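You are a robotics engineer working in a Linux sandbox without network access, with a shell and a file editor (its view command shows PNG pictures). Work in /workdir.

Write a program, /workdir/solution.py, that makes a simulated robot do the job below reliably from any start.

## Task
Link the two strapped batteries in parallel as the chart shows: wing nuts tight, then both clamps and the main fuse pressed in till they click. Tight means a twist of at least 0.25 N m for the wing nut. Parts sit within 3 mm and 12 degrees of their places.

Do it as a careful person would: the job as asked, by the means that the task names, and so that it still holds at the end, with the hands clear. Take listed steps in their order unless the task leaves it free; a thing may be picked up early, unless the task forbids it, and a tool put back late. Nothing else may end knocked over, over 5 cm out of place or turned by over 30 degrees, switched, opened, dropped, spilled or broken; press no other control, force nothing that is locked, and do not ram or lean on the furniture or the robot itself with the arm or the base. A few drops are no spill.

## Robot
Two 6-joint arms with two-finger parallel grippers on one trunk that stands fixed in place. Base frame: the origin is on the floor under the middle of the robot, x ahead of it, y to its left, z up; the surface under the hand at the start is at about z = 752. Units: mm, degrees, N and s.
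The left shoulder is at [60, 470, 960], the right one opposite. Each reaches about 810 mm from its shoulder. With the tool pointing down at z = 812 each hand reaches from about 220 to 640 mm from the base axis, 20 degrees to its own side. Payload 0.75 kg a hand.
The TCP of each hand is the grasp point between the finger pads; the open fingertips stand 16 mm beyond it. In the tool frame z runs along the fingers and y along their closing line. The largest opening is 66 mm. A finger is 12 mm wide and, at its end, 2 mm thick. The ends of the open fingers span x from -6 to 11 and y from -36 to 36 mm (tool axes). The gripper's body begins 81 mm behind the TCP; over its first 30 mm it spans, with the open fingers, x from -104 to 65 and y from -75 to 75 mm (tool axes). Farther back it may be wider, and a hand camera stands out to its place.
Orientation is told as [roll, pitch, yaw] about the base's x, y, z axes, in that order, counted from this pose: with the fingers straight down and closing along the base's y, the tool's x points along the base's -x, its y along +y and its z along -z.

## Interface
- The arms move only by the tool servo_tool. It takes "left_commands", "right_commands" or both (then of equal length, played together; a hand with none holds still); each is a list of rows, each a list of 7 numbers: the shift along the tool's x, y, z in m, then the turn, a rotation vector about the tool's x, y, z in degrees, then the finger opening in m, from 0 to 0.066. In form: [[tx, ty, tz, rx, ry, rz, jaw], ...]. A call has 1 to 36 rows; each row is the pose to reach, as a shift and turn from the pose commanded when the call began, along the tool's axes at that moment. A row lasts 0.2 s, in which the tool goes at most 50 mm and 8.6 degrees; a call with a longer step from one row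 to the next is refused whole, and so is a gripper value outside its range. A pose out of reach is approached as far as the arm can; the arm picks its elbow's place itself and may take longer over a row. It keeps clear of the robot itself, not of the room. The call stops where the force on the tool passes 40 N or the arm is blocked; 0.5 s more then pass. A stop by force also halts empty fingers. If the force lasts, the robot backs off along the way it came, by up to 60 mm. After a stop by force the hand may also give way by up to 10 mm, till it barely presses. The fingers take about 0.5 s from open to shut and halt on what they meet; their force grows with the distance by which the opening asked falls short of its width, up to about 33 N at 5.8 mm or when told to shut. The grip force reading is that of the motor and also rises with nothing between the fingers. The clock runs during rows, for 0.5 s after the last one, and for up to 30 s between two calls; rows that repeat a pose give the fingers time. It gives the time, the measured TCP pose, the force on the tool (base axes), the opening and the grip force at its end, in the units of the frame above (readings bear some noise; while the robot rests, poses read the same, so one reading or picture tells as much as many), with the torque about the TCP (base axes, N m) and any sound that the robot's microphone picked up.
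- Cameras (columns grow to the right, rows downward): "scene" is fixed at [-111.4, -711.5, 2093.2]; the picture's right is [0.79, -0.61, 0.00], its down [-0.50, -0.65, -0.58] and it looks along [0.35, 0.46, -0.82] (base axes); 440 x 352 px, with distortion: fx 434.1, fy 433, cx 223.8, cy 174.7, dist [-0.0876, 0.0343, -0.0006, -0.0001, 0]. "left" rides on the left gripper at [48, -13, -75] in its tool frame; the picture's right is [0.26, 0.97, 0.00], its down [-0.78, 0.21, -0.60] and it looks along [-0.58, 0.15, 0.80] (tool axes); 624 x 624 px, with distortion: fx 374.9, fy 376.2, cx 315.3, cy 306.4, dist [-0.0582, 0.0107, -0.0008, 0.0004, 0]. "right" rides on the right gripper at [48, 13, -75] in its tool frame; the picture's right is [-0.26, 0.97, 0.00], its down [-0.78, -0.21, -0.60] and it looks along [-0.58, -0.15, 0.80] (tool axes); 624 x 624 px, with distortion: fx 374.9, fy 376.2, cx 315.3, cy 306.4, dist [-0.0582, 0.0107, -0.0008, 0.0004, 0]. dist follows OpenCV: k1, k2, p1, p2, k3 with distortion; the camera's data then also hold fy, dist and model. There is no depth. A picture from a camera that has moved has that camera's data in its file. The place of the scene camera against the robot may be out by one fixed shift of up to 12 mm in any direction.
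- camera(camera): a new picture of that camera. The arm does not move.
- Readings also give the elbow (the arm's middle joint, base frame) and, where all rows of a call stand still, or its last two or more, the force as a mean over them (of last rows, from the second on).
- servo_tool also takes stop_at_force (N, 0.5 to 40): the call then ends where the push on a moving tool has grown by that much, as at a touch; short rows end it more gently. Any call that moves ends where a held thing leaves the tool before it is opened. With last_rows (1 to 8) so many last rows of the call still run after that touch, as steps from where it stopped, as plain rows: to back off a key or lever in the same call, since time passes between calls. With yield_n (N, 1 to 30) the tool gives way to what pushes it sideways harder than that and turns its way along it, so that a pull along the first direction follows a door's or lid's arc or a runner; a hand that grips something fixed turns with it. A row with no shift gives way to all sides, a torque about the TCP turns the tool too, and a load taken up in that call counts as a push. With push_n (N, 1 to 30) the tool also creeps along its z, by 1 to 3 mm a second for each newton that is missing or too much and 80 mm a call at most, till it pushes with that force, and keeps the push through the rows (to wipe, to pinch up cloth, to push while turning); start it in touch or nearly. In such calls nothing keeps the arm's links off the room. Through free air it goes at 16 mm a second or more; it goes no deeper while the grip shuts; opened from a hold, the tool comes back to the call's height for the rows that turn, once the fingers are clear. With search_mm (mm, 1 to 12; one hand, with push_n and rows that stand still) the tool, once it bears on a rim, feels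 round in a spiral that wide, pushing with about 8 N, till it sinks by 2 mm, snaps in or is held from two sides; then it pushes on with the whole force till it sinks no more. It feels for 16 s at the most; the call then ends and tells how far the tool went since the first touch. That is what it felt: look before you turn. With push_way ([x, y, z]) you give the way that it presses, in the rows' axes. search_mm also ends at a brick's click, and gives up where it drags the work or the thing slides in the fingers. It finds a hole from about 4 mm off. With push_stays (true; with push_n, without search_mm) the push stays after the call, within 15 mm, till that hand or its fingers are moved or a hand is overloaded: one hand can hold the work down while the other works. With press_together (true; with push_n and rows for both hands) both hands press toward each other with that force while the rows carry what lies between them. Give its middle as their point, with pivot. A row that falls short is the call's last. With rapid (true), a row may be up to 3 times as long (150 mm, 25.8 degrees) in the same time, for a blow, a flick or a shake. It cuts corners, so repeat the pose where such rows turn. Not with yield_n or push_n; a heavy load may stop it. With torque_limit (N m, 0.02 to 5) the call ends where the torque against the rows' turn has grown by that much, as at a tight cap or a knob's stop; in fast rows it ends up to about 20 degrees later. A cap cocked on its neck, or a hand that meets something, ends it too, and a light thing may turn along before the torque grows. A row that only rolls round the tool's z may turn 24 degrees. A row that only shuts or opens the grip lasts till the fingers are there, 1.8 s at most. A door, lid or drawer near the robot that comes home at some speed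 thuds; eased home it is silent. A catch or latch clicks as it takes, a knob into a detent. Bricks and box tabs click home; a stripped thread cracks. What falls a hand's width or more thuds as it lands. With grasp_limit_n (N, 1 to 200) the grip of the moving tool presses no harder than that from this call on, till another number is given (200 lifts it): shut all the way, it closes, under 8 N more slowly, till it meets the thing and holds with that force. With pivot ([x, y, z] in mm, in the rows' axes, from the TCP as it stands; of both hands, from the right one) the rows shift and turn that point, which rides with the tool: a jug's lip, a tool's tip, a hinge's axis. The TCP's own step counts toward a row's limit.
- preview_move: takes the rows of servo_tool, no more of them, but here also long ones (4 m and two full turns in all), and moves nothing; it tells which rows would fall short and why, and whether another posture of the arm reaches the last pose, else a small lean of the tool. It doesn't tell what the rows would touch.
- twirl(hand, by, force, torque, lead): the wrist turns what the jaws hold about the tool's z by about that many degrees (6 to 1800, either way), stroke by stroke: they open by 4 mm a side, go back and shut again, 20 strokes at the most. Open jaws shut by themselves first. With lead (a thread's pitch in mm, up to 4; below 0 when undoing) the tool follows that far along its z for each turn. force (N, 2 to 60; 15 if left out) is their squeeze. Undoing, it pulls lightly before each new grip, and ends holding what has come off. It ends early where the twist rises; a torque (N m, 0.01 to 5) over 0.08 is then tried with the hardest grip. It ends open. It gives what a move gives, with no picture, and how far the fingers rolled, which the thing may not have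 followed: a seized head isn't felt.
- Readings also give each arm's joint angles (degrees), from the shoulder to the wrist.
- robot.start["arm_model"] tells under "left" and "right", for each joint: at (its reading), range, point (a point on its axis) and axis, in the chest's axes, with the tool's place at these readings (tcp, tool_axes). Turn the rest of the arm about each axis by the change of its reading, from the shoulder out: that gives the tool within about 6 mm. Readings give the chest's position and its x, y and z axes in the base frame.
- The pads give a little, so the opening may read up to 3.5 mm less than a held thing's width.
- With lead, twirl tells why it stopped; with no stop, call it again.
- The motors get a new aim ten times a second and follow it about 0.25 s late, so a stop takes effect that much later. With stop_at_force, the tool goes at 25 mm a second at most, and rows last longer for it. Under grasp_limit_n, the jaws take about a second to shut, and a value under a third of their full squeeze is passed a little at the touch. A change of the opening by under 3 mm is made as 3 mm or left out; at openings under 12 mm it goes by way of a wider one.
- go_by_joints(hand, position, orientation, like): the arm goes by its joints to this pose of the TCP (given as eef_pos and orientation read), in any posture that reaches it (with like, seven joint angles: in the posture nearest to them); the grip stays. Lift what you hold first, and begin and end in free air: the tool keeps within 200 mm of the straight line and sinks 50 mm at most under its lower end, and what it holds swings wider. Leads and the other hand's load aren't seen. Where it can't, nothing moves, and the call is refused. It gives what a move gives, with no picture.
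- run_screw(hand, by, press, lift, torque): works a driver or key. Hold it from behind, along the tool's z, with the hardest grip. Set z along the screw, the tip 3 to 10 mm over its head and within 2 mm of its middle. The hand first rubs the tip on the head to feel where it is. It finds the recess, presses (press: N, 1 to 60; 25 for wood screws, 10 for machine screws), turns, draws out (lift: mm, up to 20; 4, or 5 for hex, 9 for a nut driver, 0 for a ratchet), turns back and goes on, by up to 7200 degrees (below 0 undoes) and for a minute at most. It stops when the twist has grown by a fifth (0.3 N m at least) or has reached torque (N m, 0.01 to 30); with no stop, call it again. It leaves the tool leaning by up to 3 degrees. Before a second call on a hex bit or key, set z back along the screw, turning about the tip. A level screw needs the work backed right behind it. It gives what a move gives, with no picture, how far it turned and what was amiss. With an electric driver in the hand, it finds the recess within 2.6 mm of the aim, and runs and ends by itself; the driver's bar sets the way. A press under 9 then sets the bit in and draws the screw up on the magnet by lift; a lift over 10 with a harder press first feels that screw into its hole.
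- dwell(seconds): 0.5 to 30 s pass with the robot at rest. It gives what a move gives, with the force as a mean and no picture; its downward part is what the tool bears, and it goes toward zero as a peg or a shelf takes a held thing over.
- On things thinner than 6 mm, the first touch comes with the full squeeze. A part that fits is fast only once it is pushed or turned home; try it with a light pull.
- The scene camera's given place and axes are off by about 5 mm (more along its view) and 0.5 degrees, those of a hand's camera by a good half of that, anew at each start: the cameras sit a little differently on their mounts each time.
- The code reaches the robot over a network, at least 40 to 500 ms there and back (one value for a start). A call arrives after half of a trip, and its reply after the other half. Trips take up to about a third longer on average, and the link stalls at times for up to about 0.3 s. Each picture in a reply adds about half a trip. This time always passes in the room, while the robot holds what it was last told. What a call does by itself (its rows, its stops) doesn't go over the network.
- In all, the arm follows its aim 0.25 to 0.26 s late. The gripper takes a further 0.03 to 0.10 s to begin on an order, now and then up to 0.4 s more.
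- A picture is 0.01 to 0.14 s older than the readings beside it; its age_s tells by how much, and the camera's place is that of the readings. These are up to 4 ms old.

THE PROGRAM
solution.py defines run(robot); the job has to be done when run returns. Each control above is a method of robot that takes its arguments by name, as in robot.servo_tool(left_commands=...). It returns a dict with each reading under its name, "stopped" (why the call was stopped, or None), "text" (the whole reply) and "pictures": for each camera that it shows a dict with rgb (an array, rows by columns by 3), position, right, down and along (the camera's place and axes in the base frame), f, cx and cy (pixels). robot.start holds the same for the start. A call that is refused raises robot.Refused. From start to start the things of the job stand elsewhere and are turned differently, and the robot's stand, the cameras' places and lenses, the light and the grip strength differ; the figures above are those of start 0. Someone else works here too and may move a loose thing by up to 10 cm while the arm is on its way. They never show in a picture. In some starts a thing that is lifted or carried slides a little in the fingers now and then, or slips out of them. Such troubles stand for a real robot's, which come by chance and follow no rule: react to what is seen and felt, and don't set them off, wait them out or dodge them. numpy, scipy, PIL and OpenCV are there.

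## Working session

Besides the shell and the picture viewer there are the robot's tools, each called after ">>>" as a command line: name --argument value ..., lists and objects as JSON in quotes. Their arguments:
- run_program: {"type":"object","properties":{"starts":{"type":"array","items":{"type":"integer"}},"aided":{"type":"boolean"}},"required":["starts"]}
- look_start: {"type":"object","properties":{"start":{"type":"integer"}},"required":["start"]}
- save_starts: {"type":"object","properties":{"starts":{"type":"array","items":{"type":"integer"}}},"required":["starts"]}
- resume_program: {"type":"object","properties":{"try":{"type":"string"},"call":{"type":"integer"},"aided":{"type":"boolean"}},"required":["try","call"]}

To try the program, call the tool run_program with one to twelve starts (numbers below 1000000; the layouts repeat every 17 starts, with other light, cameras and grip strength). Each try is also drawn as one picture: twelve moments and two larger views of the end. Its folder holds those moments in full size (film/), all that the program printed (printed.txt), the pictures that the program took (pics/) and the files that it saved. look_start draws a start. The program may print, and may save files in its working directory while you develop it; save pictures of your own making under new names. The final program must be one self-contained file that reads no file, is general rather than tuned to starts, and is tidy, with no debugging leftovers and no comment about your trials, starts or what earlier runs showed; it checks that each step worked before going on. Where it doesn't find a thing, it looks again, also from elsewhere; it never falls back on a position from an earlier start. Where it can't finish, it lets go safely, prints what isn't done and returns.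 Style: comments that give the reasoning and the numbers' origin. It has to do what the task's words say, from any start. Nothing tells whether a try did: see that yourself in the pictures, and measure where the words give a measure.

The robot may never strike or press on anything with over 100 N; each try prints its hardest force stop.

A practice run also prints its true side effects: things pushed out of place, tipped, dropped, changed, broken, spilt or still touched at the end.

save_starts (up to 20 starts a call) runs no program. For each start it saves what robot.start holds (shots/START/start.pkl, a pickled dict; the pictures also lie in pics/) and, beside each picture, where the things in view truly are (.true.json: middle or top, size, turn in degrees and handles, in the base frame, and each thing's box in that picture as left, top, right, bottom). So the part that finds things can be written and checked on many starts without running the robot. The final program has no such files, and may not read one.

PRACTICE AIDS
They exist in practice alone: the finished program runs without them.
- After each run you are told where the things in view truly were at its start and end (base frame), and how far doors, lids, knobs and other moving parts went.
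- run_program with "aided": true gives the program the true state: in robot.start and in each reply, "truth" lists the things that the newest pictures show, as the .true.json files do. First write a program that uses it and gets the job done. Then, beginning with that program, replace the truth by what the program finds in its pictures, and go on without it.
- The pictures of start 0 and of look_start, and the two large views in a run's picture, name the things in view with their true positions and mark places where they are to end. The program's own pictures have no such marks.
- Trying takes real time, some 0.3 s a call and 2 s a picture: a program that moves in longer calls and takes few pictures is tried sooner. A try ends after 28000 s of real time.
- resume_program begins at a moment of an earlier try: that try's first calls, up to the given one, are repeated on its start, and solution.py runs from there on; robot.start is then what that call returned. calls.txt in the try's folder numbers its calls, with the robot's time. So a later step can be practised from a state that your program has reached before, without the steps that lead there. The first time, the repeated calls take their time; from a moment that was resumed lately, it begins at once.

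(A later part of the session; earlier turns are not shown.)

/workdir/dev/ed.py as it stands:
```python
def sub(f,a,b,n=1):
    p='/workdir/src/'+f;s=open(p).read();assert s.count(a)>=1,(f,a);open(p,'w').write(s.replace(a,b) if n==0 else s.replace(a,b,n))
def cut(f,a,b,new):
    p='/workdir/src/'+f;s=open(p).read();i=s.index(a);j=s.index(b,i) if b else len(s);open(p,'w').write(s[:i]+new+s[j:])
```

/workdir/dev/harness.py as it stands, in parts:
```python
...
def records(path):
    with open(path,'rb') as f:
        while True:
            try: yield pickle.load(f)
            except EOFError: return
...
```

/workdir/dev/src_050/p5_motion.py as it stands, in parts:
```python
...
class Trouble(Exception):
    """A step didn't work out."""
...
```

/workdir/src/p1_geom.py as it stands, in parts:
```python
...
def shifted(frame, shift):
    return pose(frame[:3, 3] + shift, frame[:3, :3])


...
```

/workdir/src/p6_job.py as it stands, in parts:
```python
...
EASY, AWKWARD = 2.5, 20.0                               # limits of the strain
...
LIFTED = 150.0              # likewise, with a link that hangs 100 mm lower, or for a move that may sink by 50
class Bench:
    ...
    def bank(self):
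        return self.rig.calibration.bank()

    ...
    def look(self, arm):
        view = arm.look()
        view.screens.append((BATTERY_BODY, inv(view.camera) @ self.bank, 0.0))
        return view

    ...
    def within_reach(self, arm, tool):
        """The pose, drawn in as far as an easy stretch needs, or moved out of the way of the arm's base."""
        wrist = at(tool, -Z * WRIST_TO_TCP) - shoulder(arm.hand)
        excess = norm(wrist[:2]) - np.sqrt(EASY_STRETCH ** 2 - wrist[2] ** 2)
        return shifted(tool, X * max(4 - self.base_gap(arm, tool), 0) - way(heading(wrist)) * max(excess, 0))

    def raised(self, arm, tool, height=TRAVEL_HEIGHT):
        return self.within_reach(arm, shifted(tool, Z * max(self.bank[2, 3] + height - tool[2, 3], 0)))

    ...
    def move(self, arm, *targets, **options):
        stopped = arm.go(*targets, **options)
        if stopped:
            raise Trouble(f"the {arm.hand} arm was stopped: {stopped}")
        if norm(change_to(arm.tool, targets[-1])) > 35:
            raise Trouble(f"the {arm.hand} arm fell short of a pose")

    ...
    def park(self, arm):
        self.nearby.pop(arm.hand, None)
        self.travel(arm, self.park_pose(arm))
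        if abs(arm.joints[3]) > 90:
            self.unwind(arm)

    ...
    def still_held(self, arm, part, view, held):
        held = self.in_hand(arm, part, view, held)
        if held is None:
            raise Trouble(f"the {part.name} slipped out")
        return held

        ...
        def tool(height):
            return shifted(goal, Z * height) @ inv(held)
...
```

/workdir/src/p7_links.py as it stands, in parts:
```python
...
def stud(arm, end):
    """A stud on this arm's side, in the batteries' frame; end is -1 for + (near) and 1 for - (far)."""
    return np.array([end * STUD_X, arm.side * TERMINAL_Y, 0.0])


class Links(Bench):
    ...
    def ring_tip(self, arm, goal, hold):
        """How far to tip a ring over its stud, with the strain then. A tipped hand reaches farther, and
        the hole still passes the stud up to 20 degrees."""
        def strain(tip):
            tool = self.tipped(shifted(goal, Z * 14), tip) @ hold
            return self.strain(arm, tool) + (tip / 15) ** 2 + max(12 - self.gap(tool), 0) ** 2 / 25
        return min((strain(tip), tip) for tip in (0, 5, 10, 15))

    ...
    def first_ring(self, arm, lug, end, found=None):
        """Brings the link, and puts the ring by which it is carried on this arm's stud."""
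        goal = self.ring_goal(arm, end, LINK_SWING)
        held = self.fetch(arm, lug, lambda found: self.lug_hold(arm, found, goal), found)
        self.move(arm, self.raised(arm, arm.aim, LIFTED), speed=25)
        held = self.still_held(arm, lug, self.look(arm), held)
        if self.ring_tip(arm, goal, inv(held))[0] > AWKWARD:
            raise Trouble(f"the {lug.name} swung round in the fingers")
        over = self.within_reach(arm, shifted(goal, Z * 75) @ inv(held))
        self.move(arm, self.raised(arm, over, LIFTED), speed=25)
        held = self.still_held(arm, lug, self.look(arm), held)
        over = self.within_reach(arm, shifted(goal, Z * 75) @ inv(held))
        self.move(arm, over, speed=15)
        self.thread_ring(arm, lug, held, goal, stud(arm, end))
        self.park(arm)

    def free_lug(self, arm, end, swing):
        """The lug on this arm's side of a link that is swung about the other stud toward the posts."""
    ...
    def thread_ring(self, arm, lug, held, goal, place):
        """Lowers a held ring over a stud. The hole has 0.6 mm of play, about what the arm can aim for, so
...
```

>>> run_program --starts '[102,103,104,105,106,110,112,113,114,115,117,118]' --aided true

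```text
start 102: the program ran to its end; ended at 97 s after 73 calls; force stops 0; side effects: none; picture: runs/051_start102/film.png
truly, at the start (base frame, mm): red ring lug middle [266.0, -259.0, 746.0], turned -95.0 degrees; red ring lug middle [331.0, -409.0, 746.0], turned 141.0 degrees; black ring lug middle [315.0, 541.0, 746.0], turned -69.0 degrees; black ring lug middle [296.0, 379.0, 746.0], turned 55.0 degrees; wing nut middle [365.0, -215.0, 751.0], turned -33.0 degrees; wing nut middle [363.0, -319.0, 751.0], turned 14.0 degrees; red push-on clamp middle [630.0, -429.0, 752.0], turned 174.0 degrees; wing nut middle [411.0, 356.0, 751.0], turned -22.0 degrees; wing nut middle [363.0, 401.0, 751.0], turned 5.0 degrees; black push-on clamp middle [607.0, 566.0, 752.0], turned 5.0 degrees; main fuse middle [583.0, 501.0, 759.0], turned -3.0 degrees; black link middle [331.0, 457.0, 745.0]; red link middle [275.0, -344.0, 745.0]
truly, at the end (base frame, mm): red ring lug middle [300.0, -72.0, 929.0], turned 121.0 degrees; black ring lug middle [315.0, 541.0, 746.0], turned -69.0 degrees; black ring lug middle [296.0, 379.0, 746.0], turned 55.0 degrees; wing nut middle [363.0, -319.0, 751.0], turned 14.0 degrees; red push-on clamp middle [630.0, -429.0, 752.0], turned 174.0 degrees; wing nut middle [411.0, 356.0, 751.0], turned -22.0 degrees; wing nut middle [363.0, 401.0, 751.0], turned 5.0 degrees; black push-on clamp middle [607.0, 566.0, 752.0], turned 5.0 degrees; main fuse middle [583.0, 501.0, 759.0], turned -3.0 degrees; red link middle [270.0, 8.0, 926.0]; black link middle [331.0, 457.0, 745.0]; black feed middle [497.0, 467.0, 745.0]; fuse rest middle [583.0, 499.0, 746.0], turned -3.0 degrees
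EXCEPTION

start 103: the program ran to its end; ended at 100 s after 73 calls; force stops 0; side effects: twin red lug0 on the floor; twin red lug1 on the floor; picture: runs/051_start103/film.png
truly, at the start (base frame, mm): red ring lug middle [307.0, -295.0, 746.0], turned -101.0 degrees; red ring lug middle [355.0, -451.0, 746.0], turned 135.0 degrees; black ring lug middle [295.0, 517.0, 746.0], turned -57.0 degrees; black ring lug middle [308.0, 354.0, 746.0], turned 67.0 degrees; wing nut middle [542.0, -240.0, 751.0], turned 9.0 degrees; wing nut middle [415.0, -371.0, 751.0], turned 12.0 degrees; red push-on clamp middle [643.0, -512.0, 752.0], turned -173.0 degrees; wing nut middle [437.0, 287.0, 751.0], turned -30.0 degrees; wing nut middle [450.0, 444.0, 751.0], turned -20.0 degrees; black push-on clamp middle [637.0, 517.0, 752.0], turned 5.0 degrees; main fuse middle [636.0, 436.0, 759.0], turned 1.0 degrees; black link middle [327.0, 438.0, 745.0]
truly, at the end (base frame, mm): red ring lug middle [233.0, -239.0, 6.0], turned -165.0 degrees; black ring lug middle [295.0, 517.0, 746.0], turned -57.0 degrees; black ring lug middle [308.0, 354.0, 746.0], turned 67.0 degrees; wing nut middle [542.0, -240.0, 751.0], turned 9.0 degrees; wing nut middle [415.0, -371.0, 751.0], turned 12.0 degrees; red push-on clamp middle [643.0, -512.0, 752.0], turned -173.0 degrees; wing nut middle [437.0, 287.0, 751.0], turned -30.0 degrees; wing nut middle [450.0, 444.0, 751.0], turned -20.0 degrees; black push-on clamp middle [637.0, 517.0, 752.0], turned 5.0 degrees; main fuse middle [636.0, 436.0, 759.0], turned 1.0 degrees; black link middle [327.0, 438.0, 745.0]; black feed middle [538.0, 413.0, 745.0]; red feed middle [528.0, -399.0, 745.0]
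EXCEPTION

start 104: the program ran to its end; ended at 101 s after 70 calls; force stops 0; side effects: none; picture: runs/051_start104/film.png
truly, at the start (base frame, mm): red ring lug middle [364.0, -407.0, 746.0], turned -104.0 degrees; red ring lug middle [404.0, -566.0, 746.0], turned 132.0 degrees; black ring lug middle [324.0, 412.0, 746.0], turned -53.0 degrees; black ring lug middle [350.0, 251.0, 746.0], turned 71.0 degrees; wing nut middle [431.0, -415.0, 751.0], turned 30.0 degrees; wing nut middle [289.0, -345.0, 751.0], turned 38.0 degrees; red push-on clamp middle [634.0, -577.0, 752.0], turned -180.0 degrees; wing nut middle [482.0, 190.0, 751.0], turned -2.0 degrees; wing nut middle [409.0, 189.0, 751.0], turned -13.0 degrees; black push-on clamp middle [620.0, 457.0, 752.0], turned -8.0 degrees; main fuse middle [568.0, 318.0, 759.0], turned -5.0 degrees
truly, at the end (base frame, mm): red ring lug middle [379.0, -417.0, 746.0], turned -114.0 degrees; red ring lug middle [392.0, -580.0, 746.0], turned 122.0 degrees; black ring lug middle [324.0, 412.0, 746.0], turned -53.0 degrees; black ring lug middle [350.0, 251.0, 746.0], turned 71.0 degrees; wing nut middle [431.0, -415.0, 751.0], turned 30.0 degrees; wing nut middle [289.0, -345.0, 751.0], turned 38.0 degrees; red push-on clamp middle [634.0, -577.0, 752.0], turned -180.0 degrees; black push-on clamp middle [620.0, 457.0, 752.0], turned -8.0 degrees; main fuse middle [568.0, 318.0, 759.0], turned -5.0 degrees; red link middle [360.0, -501.0, 745.0]; black link middle [362.0, 336.0, 745.0]; red feed middle [519.0, -477.0, 745.0]; black feed middle [537.0, 342.0, 745.0]; fuse rest middle [567.0, 316.0, 746.0], turned -5.0 degrees
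EXCEPTION

start 105: the program ran to its end; ended at 101 s after 76 calls; force stops 0; side effects: none; picture: runs/051_start105/film.png
truly, at the start (base frame, mm): red ring lug middle [303.0, -359.0, 746.0], turned -119.0 degrees; red ring lug middle [299.0, -522.0, 746.0], turned 116.0 degrees; black ring lug middle [354.0, 440.0, 746.0], turned -64.0 degrees; black ring lug middle [349.0, 277.0, 746.0], turned 60.0 degrees; wing nut middle [435.0, -404.0, 751.0], turned -18.0 degrees; wing nut middle [482.0, -343.0, 751.0], turned 18.0 degrees; red push-on clamp middle [674.0, -619.0, 752.0], turned -176.0 degrees; wing nut middle [402.0, 182.0, 751.0], turned -1.0 degrees; wing nut middle [317.0, 214.0, 751.0], turned 18.0 degrees; black push-on clamp middle [648.0, 418.0, 752.0], turned 3.0 degrees; main fuse middle [608.0, 357.0, 759.0], turned 4.0 degrees
truly, at the end (base frame, mm): red ring lug middle [348.0, -2.0, 929.0], turned -130.0 degrees; red ring lug middle [311.0, -162.0, 928.0], turned 105.0 degrees; black ring lug middle [349.0, 277.0, 746.0], turned 60.0 degrees; wing nut middle [435.0, -404.0, 751.0], turned -18.0 degrees; wing nut middle [482.0, -343.0, 751.0], turned 18.0 degrees; red push-on clamp middle [674.0, -619.0, 752.0], turned -176.0 degrees; wing nut middle [317.0, 214.0, 751.0], turned 18.0 degrees; black push-on clamp middle [648.0, 418.0, 752.0], turned 3.0 degrees; main fuse middle [608.0, 357.0, 759.0], turned 4.0 degrees; red link middle [305.0, -76.0, 925.0]; black feed middle [543.0, 318.0, 745.0]; fuse rest middle [608.0, 355.0, 746.0], turned 4.0 degrees
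EXCEPTION

start 106: the program ran to its end; ended at 117 s after 76 calls; force stops 0; side effects: twin red lug0 on the floor; picture: runs/051_start106/film.png
truly, at the start (base frame, mm): red ring lug middle [371.0, -254.0, 746.0], turned -123.0 degrees; red ring lug middle [357.0, -417.0, 746.0], turned 113.0 degrees; black ring lug middle [352.0, 489.0, 746.0], turned -61.0 degrees; black ring lug middle [354.0, 325.0, 746.0], turned 63.0 degrees; wing nut middle [472.0, -232.0, 751.0], turned -17.0 degrees; wing nut middle [533.0, -205.0, 751.0], turned 19.0 degrees; red push-on clamp middle [708.0, -445.0, 752.0], turned -174.0 degrees; wing nut middle [433.0, 444.0, 751.0], turned -8.0 degrees; black push-on clamp middle [702.0, 568.0, 752.0], turned 5.0 degrees; main fuse middle [626.0, 444.0, 759.0], turned 3.0 degrees; red link middle [338.0, -333.0, 745.0]
truly, at the end (base frame, mm): black ring lug middle [352.0, 489.0, 746.0], turned -61.0 degrees; black ring lug middle [354.0, 325.0, 746.0], turned 63.0 degrees; wing nut middle [472.0, -232.0, 751.0], turned -17.0 degrees; wing nut middle [533.0, -205.0, 751.0], turned 19.0 degrees; red push-on clamp middle [708.0, -445.0, 752.0], turned -174.0 degrees; wing nut middle [433.0, 444.0, 751.0], turned -8.0 degrees; black push-on clamp middle [702.0, 568.0, 752.0], turned 5.0 degrees; main fuse middle [626.0, 444.0, 759.0], turned 3.0 degrees; black link middle [379.0, 407.0, 745.0]; black feed middle [594.0, 467.0, 745.0]; fuse rest middle [626.0, 443.0, 746.0], turned 3.0 degrees
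EXCEPTION

start 110: the program ran to its end; ended at 117 s after 83 calls; force stops 0; side effects: none; picture: runs/051_start110/film.png
truly, at the start (base frame, mm): red ring lug middle [321.0, -178.0, 746.0], turned -128.0 degrees; red ring lug middle [294.0, -339.0, 746.0], turned 108.0 degrees; black ring lug middle [321.0, 599.0, 746.0], turned -68.0 degrees; black ring lug middle [305.0, 437.0, 746.0], turned 56.0 degrees; wing nut middle [492.0, -154.0, 751.0], turned -34.0 degrees; wing nut middle [350.0, -274.0, 751.0], turned 39.0 degrees; red push-on clamp middle [652.0, -398.0, 752.0], turned -178.0 degrees; wing nut middle [392.0, 384.0, 751.0], turned -20.0 degrees; wing nut middle [455.0, 451.0, 751.0], turned 27.0 degrees; black push-on clamp middle [643.0, 611.0, 752.0], turned 6.0 degrees; main fuse middle [626.0, 544.0, 759.0], turned -6.0 degrees; red link middle [282.0, -254.0, 745.0]
truly, at the end (base frame, mm): red ring lug middle [350.0, 186.0, 929.0], turned -131.0 degrees; red ring lug middle [313.0, 27.0, 928.0], turned 105.0 degrees; black ring lug middle [321.0, 599.0, 746.0], turned -68.0 degrees; black ring lug middle [305.0, 437.0, 746.0], turned 56.0 degrees; wing nut middle [492.0, -154.0, 751.0], turned -34.0 degrees; wing nut middle [350.0, -274.0, 751.0], turned 39.0 degrees; red push-on clamp middle [652.0, -398.0, 752.0], turned -178.0 degrees; wing nut middle [455.0, 451.0, 751.0], turned 27.0 degrees; black push-on clamp middle [643.0, 611.0, 752.0], turned 6.0 degrees; main fuse middle [626.0, 544.0, 759.0], turned -6.0 degrees; red link middle [307.0, 112.0, 925.0]; black link middle [339.0, 516.0, 745.0]; black feed middle [540.0, 509.0, 745.0]; fuse rest middle [626.0, 543.0, 746.0], turned -6.0 degrees
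EXCEPTION

start 112: the program ran to its end; ended at 94 s after 73 calls; force stops 0; side effects: none; picture: runs/051_start112/film.png
truly, at the start (base frame, mm): red ring lug middle [366.0, -228.0, 746.0], turned -102.0 degrees; red ring lug middle [410.0, -386.0, 746.0], turned 134.0 degrees; black ring lug middle [319.0, 562.0, 746.0], turned -49.0 degrees; black ring lug middle [354.0, 402.0, 746.0], turned 75.0 degrees; wing nut middle [310.0, -131.0, 751.0], turned 24.0 degrees; wing nut middle [518.0, -154.0, 751.0], turned 48.0 degrees; red push-on clamp middle [666.0, -359.0, 752.0], turned -172.0 degrees; wing nut middle [453.0, 360.0, 751.0], turned 18.0 degrees; wing nut middle [426.0, 440.0, 751.0], turned -4.0 degrees; black push-on clamp middle [623.0, 625.0, 752.0], turned 3.0 degrees; main fuse middle [553.0, 397.0, 759.0], turned 15.0 degrees; black link middle [362.0, 488.0, 745.0]; fuse rest middle [554.0, 395.0, 746.0], turned 15.0 degrees; black feed middle [532.0, 517.0, 745.0]
truly, at the end (base frame, mm): red ring lug middle [363.0, -146.0, 746.0], turned -111.0 degrees; red ring lug middle [383.0, -308.0, 746.0], turned 125.0 degrees; black ring lug middle [319.0, 562.0, 746.0], turned -49.0 degrees; black ring lug middle [354.0, 402.0, 746.0], turned 75.0 degrees; wing nut middle [310.0, -131.0, 751.0], turned 24.0 degrees; wing nut middle [518.0, -154.0, 751.0], turned 48.0 degrees; red push-on clamp middle [666.0, -359.0, 752.0], turned -172.0 degrees; wing nut middle [453.0, 360.0, 751.0], turned 18.0 degrees; wing nut middle [426.0, 440.0, 751.0], turned -4.0 degrees; black push-on clamp middle [623.0, 625.0, 752.0], turned 3.0 degrees; main fuse middle [553.0, 397.0, 759.0], turned 15.0 degrees; red link middle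 [348.0, -230.0, 745.0]; black link middle [362.0, 488.0, 745.0]; red feed middle [534.0, -280.0, 745.0]; black feed middle [532.0, 517.0, 745.0]; fuse rest middle [554.0, 395.0, 746.0], turned 15.0 degrees
EXCEPTION

start 113: the program ran to its end; ended at 116 s after 76 calls; force stops 0; side effects: none; picture: runs/051_start113/film.png
truly, at the start (base frame, mm): red ring lug middle [316.0, -365.0, 746.0], turned -113.0 degrees; red ring lug middle [331.0, -527.0, 746.0], turned 123.0 degrees; black ring lug middle [391.0, 412.0, 746.0], turned -86.0 degrees; black ring lug middle [326.0, 262.0, 746.0], turned 39.0 degrees; wing nut middle [436.0, -362.0, 751.0], turned -28.0 degrees; red push-on clamp middle [676.0, -544.0, 752.0], turned 174.0 degrees; wing nut middle [290.0, 196.0, 751.0], turned -27.0 degrees; wing nut middle [348.0, 169.0, 751.0], turned 45.0 degrees; black push-on clamp middle [619.0, 450.0, 752.0], turned 6.0 degrees; main fuse middle [608.0, 349.0, 759.0], turned 1.0 degrees; red link middle [298.0, -448.0, 745.0]; black link middle [382.0, 326.0, 745.0]
truly, at the end (base frame, mm): red ring lug middle [328.0, -161.0, 929.0], turned 109.0 degrees; black ring lug middle [391.0, 412.0, 746.0], turned -86.0 degrees; black ring lug middle [326.0, 262.0, 746.0], turned 39.0 degrees; wing nut middle [436.0, -362.0, 751.0], turned -28.0 degrees; red push-on clamp middle [676.0, -544.0, 752.0], turned 174.0 degrees; wing nut middle [290.0, 196.0, 751.0], turned -27.0 degrees; wing nut middle [348.0, 169.0, 751.0], turned 45.0 degrees; black push-on clamp middle [619.0, 450.0, 752.0], turned 6.0 degrees; main fuse middle [608.0, 349.0, 759.0], turned 1.0 degrees; red link middle [316.0, -77.0, 925.0]; black link middle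 [382.0, 326.0, 745.0]; black feed middle [534.0, 327.0, 745.0]; fuse rest middle [608.0, 347.0, 746.0], turned 1.0 degrees
EXCEPTION

start 114: the program ran to its end; ended at 101 s after 75 calls; force stops 0; side effects: none; picture: runs/051_start114/film.png
truly, at the start (base frame, mm): red ring lug middle [298.0, -245.0, 746.0], turned -109.0 degrees; red ring lug middle [324.0, -406.0, 746.0], turned 127.0 degrees; black ring lug middle [324.0, 440.0, 746.0], turned -58.0 degrees; black ring lug middle [336.0, 277.0, 746.0], turned 66.0 degrees; wing nut middle [529.0, -317.0, 751.0], turned 6.0 degrees; wing nut middle [490.0, -239.0, 751.0], turned -19.0 degrees; red push-on clamp middle [677.0, -481.0, 752.0], turned -175.0 degrees; wing nut middle [433.0, 329.0, 751.0], turned 26.0 degrees; wing nut middle [533.0, 439.0, 751.0], turned -20.0 degrees; black push-on clamp middle [616.0, 487.0, 752.0], turned -2.0 degrees; main fuse middle [564.0, 285.0, 759.0], turned 5.0 degrees; black link middle [356.0, 360.0, 745.0]; red link middle [286.0, -330.0, 745.0]; fuse rest middle [564.0, 283.0, 746.0], turned 5.0 degrees
truly, at the end (base frame, mm): red ring lug middle [269.0, -165.0, 761.0], turned -29.0 degrees; red ring lug middle [357.0, -302.0, 747.0], turned 94.0 degrees; black ring lug middle [324.0, 440.0, 746.0], turned -58.0 degrees; black ring lug middle [336.0, 277.0, 746.0], turned 66.0 degrees; wing nut middle [529.0, -317.0, 751.0], turned 6.0 degrees; wing nut middle [490.0, -239.0, 751.0], turned -19.0 degrees; red push-on clamp middle [677.0, -481.0, 752.0], turned -175.0 degrees; wing nut middle [433.0, 329.0, 751.0], turned 26.0 degrees; wing nut middle [533.0, 439.0, 751.0], turned -20.0 degrees; black push-on clamp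 middle [616.0, 487.0, 752.0], turned -2.0 degrees; red link middle [335.0, -219.0, 754.0]; black link middle [356.0, 360.0, 745.0]; black feed middle [526.0, 398.0, 745.0]; red feed middle [541.0, -387.0, 745.0]; fuse rest middle [564.0, 283.0, 746.0], turned 5.0 degrees
EXCEPTION

start 115: the program ran to its end; ended at 124 s after 72 calls; force stops 0; side effects: none; picture: runs/051_start115/film.png
truly, at the start (base frame, mm): red ring lug middle [296.0, -269.0, 746.0], turned -120.0 degrees; red ring lug middle [291.0, -432.0, 746.0], turned 116.0 degrees; black ring lug middle [362.0, 480.0, 746.0], turned -77.0 degrees; black ring lug middle [321.0, 322.0, 746.0], turned 47.0 degrees; wing nut middle [524.0, -259.0, 751.0], turned 31.0 degrees; wing nut middle [547.0, -357.0, 751.0], turned 3.0 degrees; red push-on clamp middle [646.0, -479.0, 752.0], turned -179.0 degrees; wing nut middle [390.0, 361.0, 751.0], turned -6.0 degrees; wing nut middle [466.0, 295.0, 751.0], turned -19.0 degrees; black push-on clamp middle [651.0, 551.0, 752.0], turned 0.0 degrees; main fuse middle [656.0, 441.0, 759.0], turned 5.0 degrees; black link middle [367.0, 394.0, 745.0]
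truly, at the end (base frame, mm): red ring lug middle [294.0, -279.0, 746.0], turned -119.0 degrees; red ring lug middle [292.0, -442.0, 746.0], turned 117.0 degrees; black ring lug middle [362.0, 480.0, 746.0], turned -77.0 degrees; black ring lug middle [321.0, 322.0, 746.0], turned 47.0 degrees; wing nut middle [547.0, -357.0, 751.0], turned 3.0 degrees; red push-on clamp middle [646.0, -479.0, 752.0], turned -179.0 degrees; wing nut middle [390.0, 361.0, 751.0], turned -6.0 degrees; wing nut middle [466.0, 295.0, 751.0], turned -19.0 degrees; black push-on clamp middle [651.0, 551.0, 752.0], turned 0.0 degrees; main fuse middle [656.0, 441.0, 759.0], turned 5.0 degrees; red link middle [267.0, -360.0, 745.0]; red feed middle [525.0, -381.0, 745.0]; black link middle [367.0, 394.0, 745.0]; black feed middle [549.0, 437.0, 745.0]
EXCEPTION

start 117: the program ran to its end; ended at 105 s after 76 calls; force stops 0; side effects: none; picture: runs/051_start117/film.png
truly, at the start (base frame, mm): red ring lug middle [384.0, -225.0, 746.0], turned -115.0 degrees; red ring lug middle [393.0, -388.0, 746.0], turned 121.0 degrees; black ring lug middle [349.0, 504.0, 746.0], turned -43.0 degrees; black ring lug middle [403.0, 350.0, 746.0], turned 81.0 degrees; wing nut middle [491.0, -220.0, 751.0], turned -6.0 degrees; wing nut middle [481.0, -293.0, 751.0], turned 47.0 degrees; red push-on clamp middle [723.0, -402.0, 752.0], turned -174.0 degrees; wing nut middle [480.0, 374.0, 751.0], turned 47.0 degrees; main fuse middle [654.0, 485.0, 759.0], turned -31.0 degrees; red link middle [363.0, -308.0, 745.0]
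truly, at the end (base frame, mm): red ring lug middle [394.0, 127.0, 927.0], turned -127.0 degrees; red ring lug middle [367.0, -34.0, 929.0], turned 108.0 degrees; black ring lug middle [349.0, 504.0, 746.0], turned -43.0 degrees; black ring lug middle [403.0, 350.0, 746.0], turned 81.0 degrees; wing nut middle [491.0, -220.0, 751.0], turned -6.0 degrees; wing nut middle [481.0, -293.0, 751.0], turned 47.0 degrees; red push-on clamp middle [723.0, -402.0, 752.0], turned -174.0 degrees; wing nut middle [480.0, 374.0, 751.0], turned 47.0 degrees; black push-on clamp middle [697.0, 591.0, 752.0], turned 5.0 degrees; main fuse middle [654.0, 485.0, 759.0], turned -31.0 degrees; red link middle [355.0, 50.0, 925.0]; black link middle [400.0, 436.0, 745.0]; black feed middle [595.0, 476.0, 745.0]
EXCEPTION

start 118: the program ran to its end; ended at 97 s after 75 calls; force stops 0; side effects: none; picture: runs/051_start118/film.png
truly, at the start (base frame, mm): red ring lug middle [290.0, -340.0, 746.0], turned -120.0 degrees; red ring lug middle [284.0, -503.0, 746.0], turned 115.0 degrees; black ring lug middle [337.0, 461.0, 746.0], turned -77.0 degrees; black ring lug middle [294.0, 304.0, 746.0], turned 47.0 degrees; wing nut middle [379.0, -304.0, 751.0], turned -31.0 degrees; wing nut middle [295.0, -418.0, 751.0], turned 30.0 degrees; red push-on clamp middle [621.0, -500.0, 752.0], turned 180.0 degrees; wing nut middle [428.0, 278.0, 751.0], turned -14.0 degrees; wing nut middle [397.0, 334.0, 751.0], turned -5.0 degrees; main fuse middle [588.0, 402.0, 759.0], turned 28.0 degrees; black link middle [340.0, 375.0, 745.0]; black feed middle [475.0, 368.0, 745.0]; red link middle [261.0, -420.0, 745.0]
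truly, at the end (base frame, mm): red ring lug middle [348.0, -357.0, 746.0], turned 164.0 degrees; red ring lug middle [230.0, -243.0, 746.0], turned -72.0 degrees; black ring lug middle [337.0, 461.0, 746.0], turned -77.0 degrees; black ring lug middle [294.0, 304.0, 746.0], turned 47.0 degrees; wing nut middle [379.0, -304.0, 751.0], turned -31.0 degrees; wing nut middle [295.0, -419.0, 751.0], turned 25.0 degrees; red push-on clamp middle [621.0, -500.0, 752.0], turned 180.0 degrees; wing nut middle [428.0, 278.0, 751.0], turned -14.0 degrees; wing nut middle [397.0, 334.0, 751.0], turned -5.0 degrees; black push-on clamp middle [553.0, 475.0, 752.0], turned -4.0 degrees; main fuse middle [588.0, 402.0, 759.0], turned 28.0 degrees; black link middle [340.0, 375.0, 745.0]; red link middle [271.0, -318.0, 748.0]; black feed middle [475.0, 368.0, 745.0]; fuse rest middle [589.0, 400.0, 746.0], turned 28.0 degrees; red feed middle [485.0, -421.0, 745.0]
EXCEPTION
```

```bash
cd /workdir; tail -8 runs/051_start102/out.txt | cut -c1-200; cd dev; python - <<'E'
from harness import *
for run in sorted(glob.glob('/workdir/runs/051_*')):
    L=[x for x in records(run+'/log2.pkl')]
    k=[x for x in L if x[1]=='servo_tool'][-2]
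    print(run[-3:],k[0],k[3]['right_eef_pos'],k[3]['right_orientation'],[ (*[int(v) for v in t['centre']],t.get('yaw'),t.get('tilt')) for t in L[-1][3]['truth'] if 'red ring' in t['name']])
E
```

```text
    self.rise(arm, height, drawing)
    ~~~~~~~~~^^^^^^^^^^^^^^^^^^^^^^
  File "/workdir/src/p6_job.py", line 126, in rise
    arm.go(*[freed] * (arm.tool[2, 3] < freed[2, 3] - 6), target, speed=12)
            ~~~~~~~~^~~~~~~~~~~~~~~~~~~~~~~~~~~~~~~~~~~~
TypeError: can't multiply sequence by non-int of type 'numpy.bool'

[73 t97] real 129
102 70 [263.6, -22.0, 1073.8] [1.3, -2.9, 110.3] [(300, -72, 929, 121.0, 1)]
103 70 [333.8, -177.0, 1075.0] [0.6, -1.0, 118.7] [(233, -239, 6, -165.0, 180)]
104 67 [393.7, -561.5, 1076.0] [1.5, 1.0, 132.7] [(392, -580, 746, 122.0, 0)]
105 73 [318.4, -150.1, 1020.4] [4.0, -12.5, 107.0] [(311, -162, 928, 105.0, 7)]
106 73 [359.4, -26.4, 1044.4] [4.7, -19.9, 109.8] [(222, 84, 58, -99.0, 75)]
110 80 [322.4, 48.3, 995.4] [-1.7, -25.3, 112.1] [(350, 186, 929, -131.0, 5), (313, 27, 928, 105.0, 7)]
112 70 [374.7, -262.1, 1077.8] [0.7, -23.0, 119.4] [(383, -308, 746, 125.0, 0)]
113 73 [324.1, -150.5, 1026.9] [-0.1, -9.9, 108.7] [(328, -161, 929, 109.0, 3)]
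114 72 [326.5, -280.8, 1067.5] [3.3, -3.1, 122.1] [(269, -165, 761, -29.0, 175), (357, -302, 747, 94.0, 175)]
115 69 [288.6, -425.8, 879.6] [1.9, -15.4, 114.8] [(294, -279, 746, -119.0, 0), (292, -442, 746, 117.0, 0)]
117 73 [376.2, -6.6, 1018.4] [3.1, -22.7, 108.3] [(394, 127, 927, -127.0, 1), (367, -34, 929, 108.0, 4)]
118 72 [277.8, -219.8, 1069.8] [-2.7, -9.7, 112.7] [(348, -357, 746, 164.0, 180), (230, -243, 746, -72.0, 180)]
```

View /workdir/runs/051_start103/film.png

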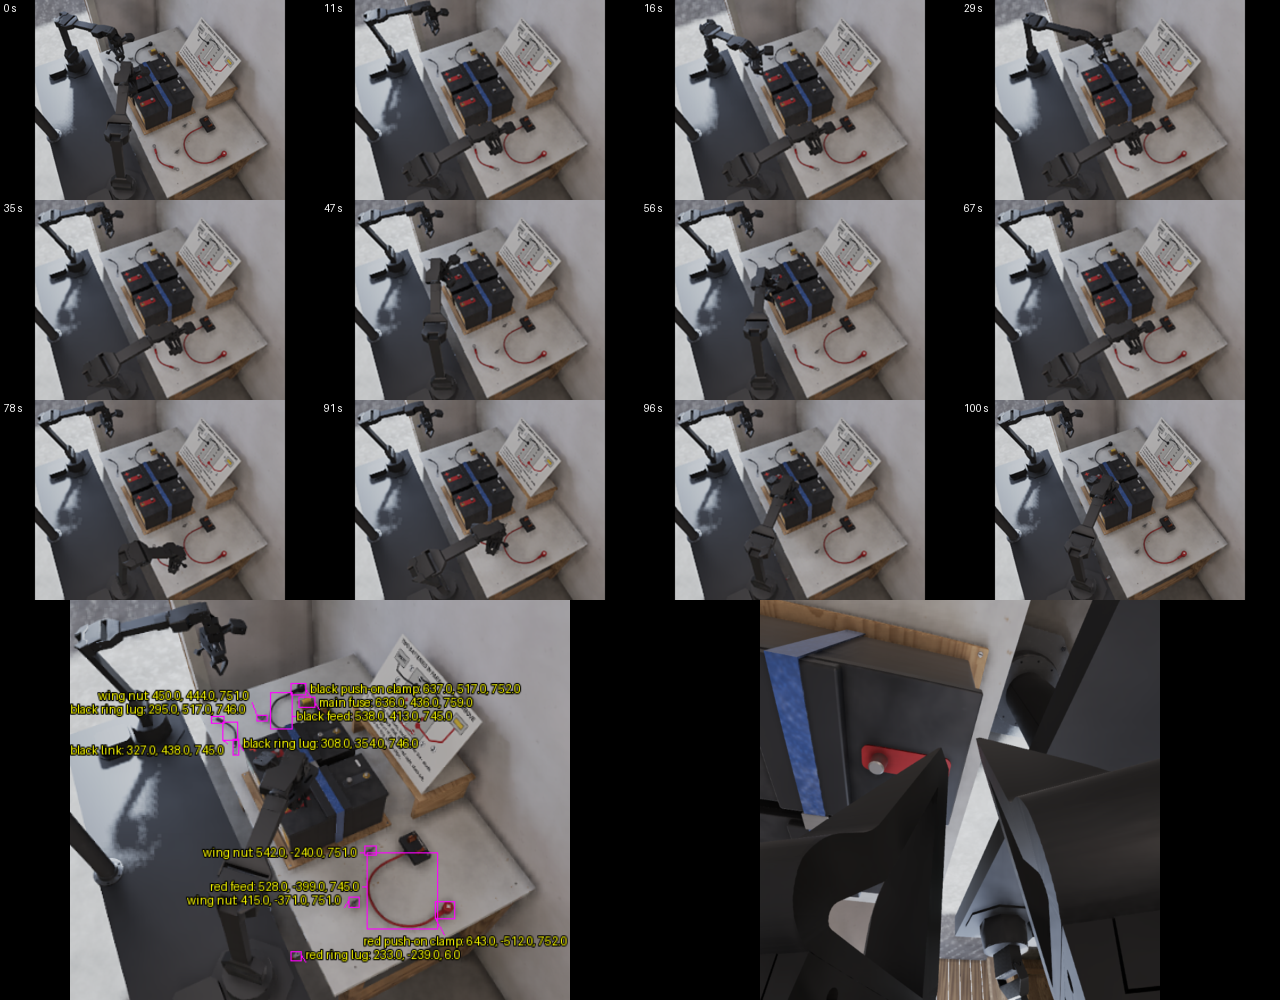

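```bash
cd /workdir; cat > dev/e_tmp.py <<'E'
from ed import *
sub('p6_job.py','''            arm.go(*[freed] * (arm.tool[2, 3] < freed[2, 3] - 6), target, speed=12)
''','''            arm.go(*([freed] if arm.tool[2, 3] < freed[2, 3] - 6 else []), target, speed=12)
''')
cut('p7_links.py','''        self.move(arm, self.raised(arm, arm.aim, LIFTED), speed=25)''','''        self.thread_ring(arm, lug, held, goal, stud(arm, end))
        self.park(arm)

    def free_lug''','''        # Its way keeps off the table's and the batteries' edges, over which it would be lost if it slipped.
        inward = X * np.clip(self.bank[0, 3] - 65 - arm.aim[0, 3], 0, 120)
        self.move(arm, self.within_reach(arm, shifted(arm.aim, Z * 80)),
                  self.raised(arm, shifted(arm.aim, inward), LIFTED), speed=25)
        for shift, height in ((-70 * end * X, LIFTED), (0 * X, 110)):
            held = self.still_held(arm, lug, self.look(arm), held)
            if self.ring_tip(arm, goal, inv(held))[0] > AWKWARD:
                raise Trouble(f"the {lug.name} swung round in the fingers")
            self.move(arm, self.raised(arm, shifted(goal, shift) @ inv(held), height), speed=22)
''')
E
cd dev; python e_tmp.py; sed -n '/def first_ring/,/def free_lug/p' ../src/p7*
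```

```text
    def first_ring(self, arm, lug, end, found=None):
        """Brings the link, and puts the ring by which it is carried on this arm's stud."""
        goal = self.ring_goal(arm, end, LINK_SWING)
        held = self.fetch(arm, lug, lambda found: self.lug_hold(arm, found, goal), found)
        # Its way keeps off the table's and the batteries' edges, over which it would be lost if it slipped.
        inward = X * np.clip(self.bank[0, 3] - 65 - arm.aim[0, 3], 0, 120)
        self.move(arm, self.within_reach(arm, shifted(arm.aim, Z * 80)),
                  self.raised(arm, shifted(arm.aim, inward), LIFTED), speed=25)
        for shift, height in ((-70 * end * X, LIFTED), (0 * X, 110)):
            held = self.still_held(arm, lug, self.look(arm), held)
            if self.ring_tip(arm, goal, inv(held))[0] > AWKWARD:
                raise Trouble(f"the {lug.name} swung round in the fingers")
            self.move(arm, self.raised(arm, shifted(goal, shift) @ inv(held), height), speed=22)
        self.thread_ring(arm, lug, held, goal, stud(arm, end))
        self.park(arm)

    def free_lug(self, arm, end, swing):
```

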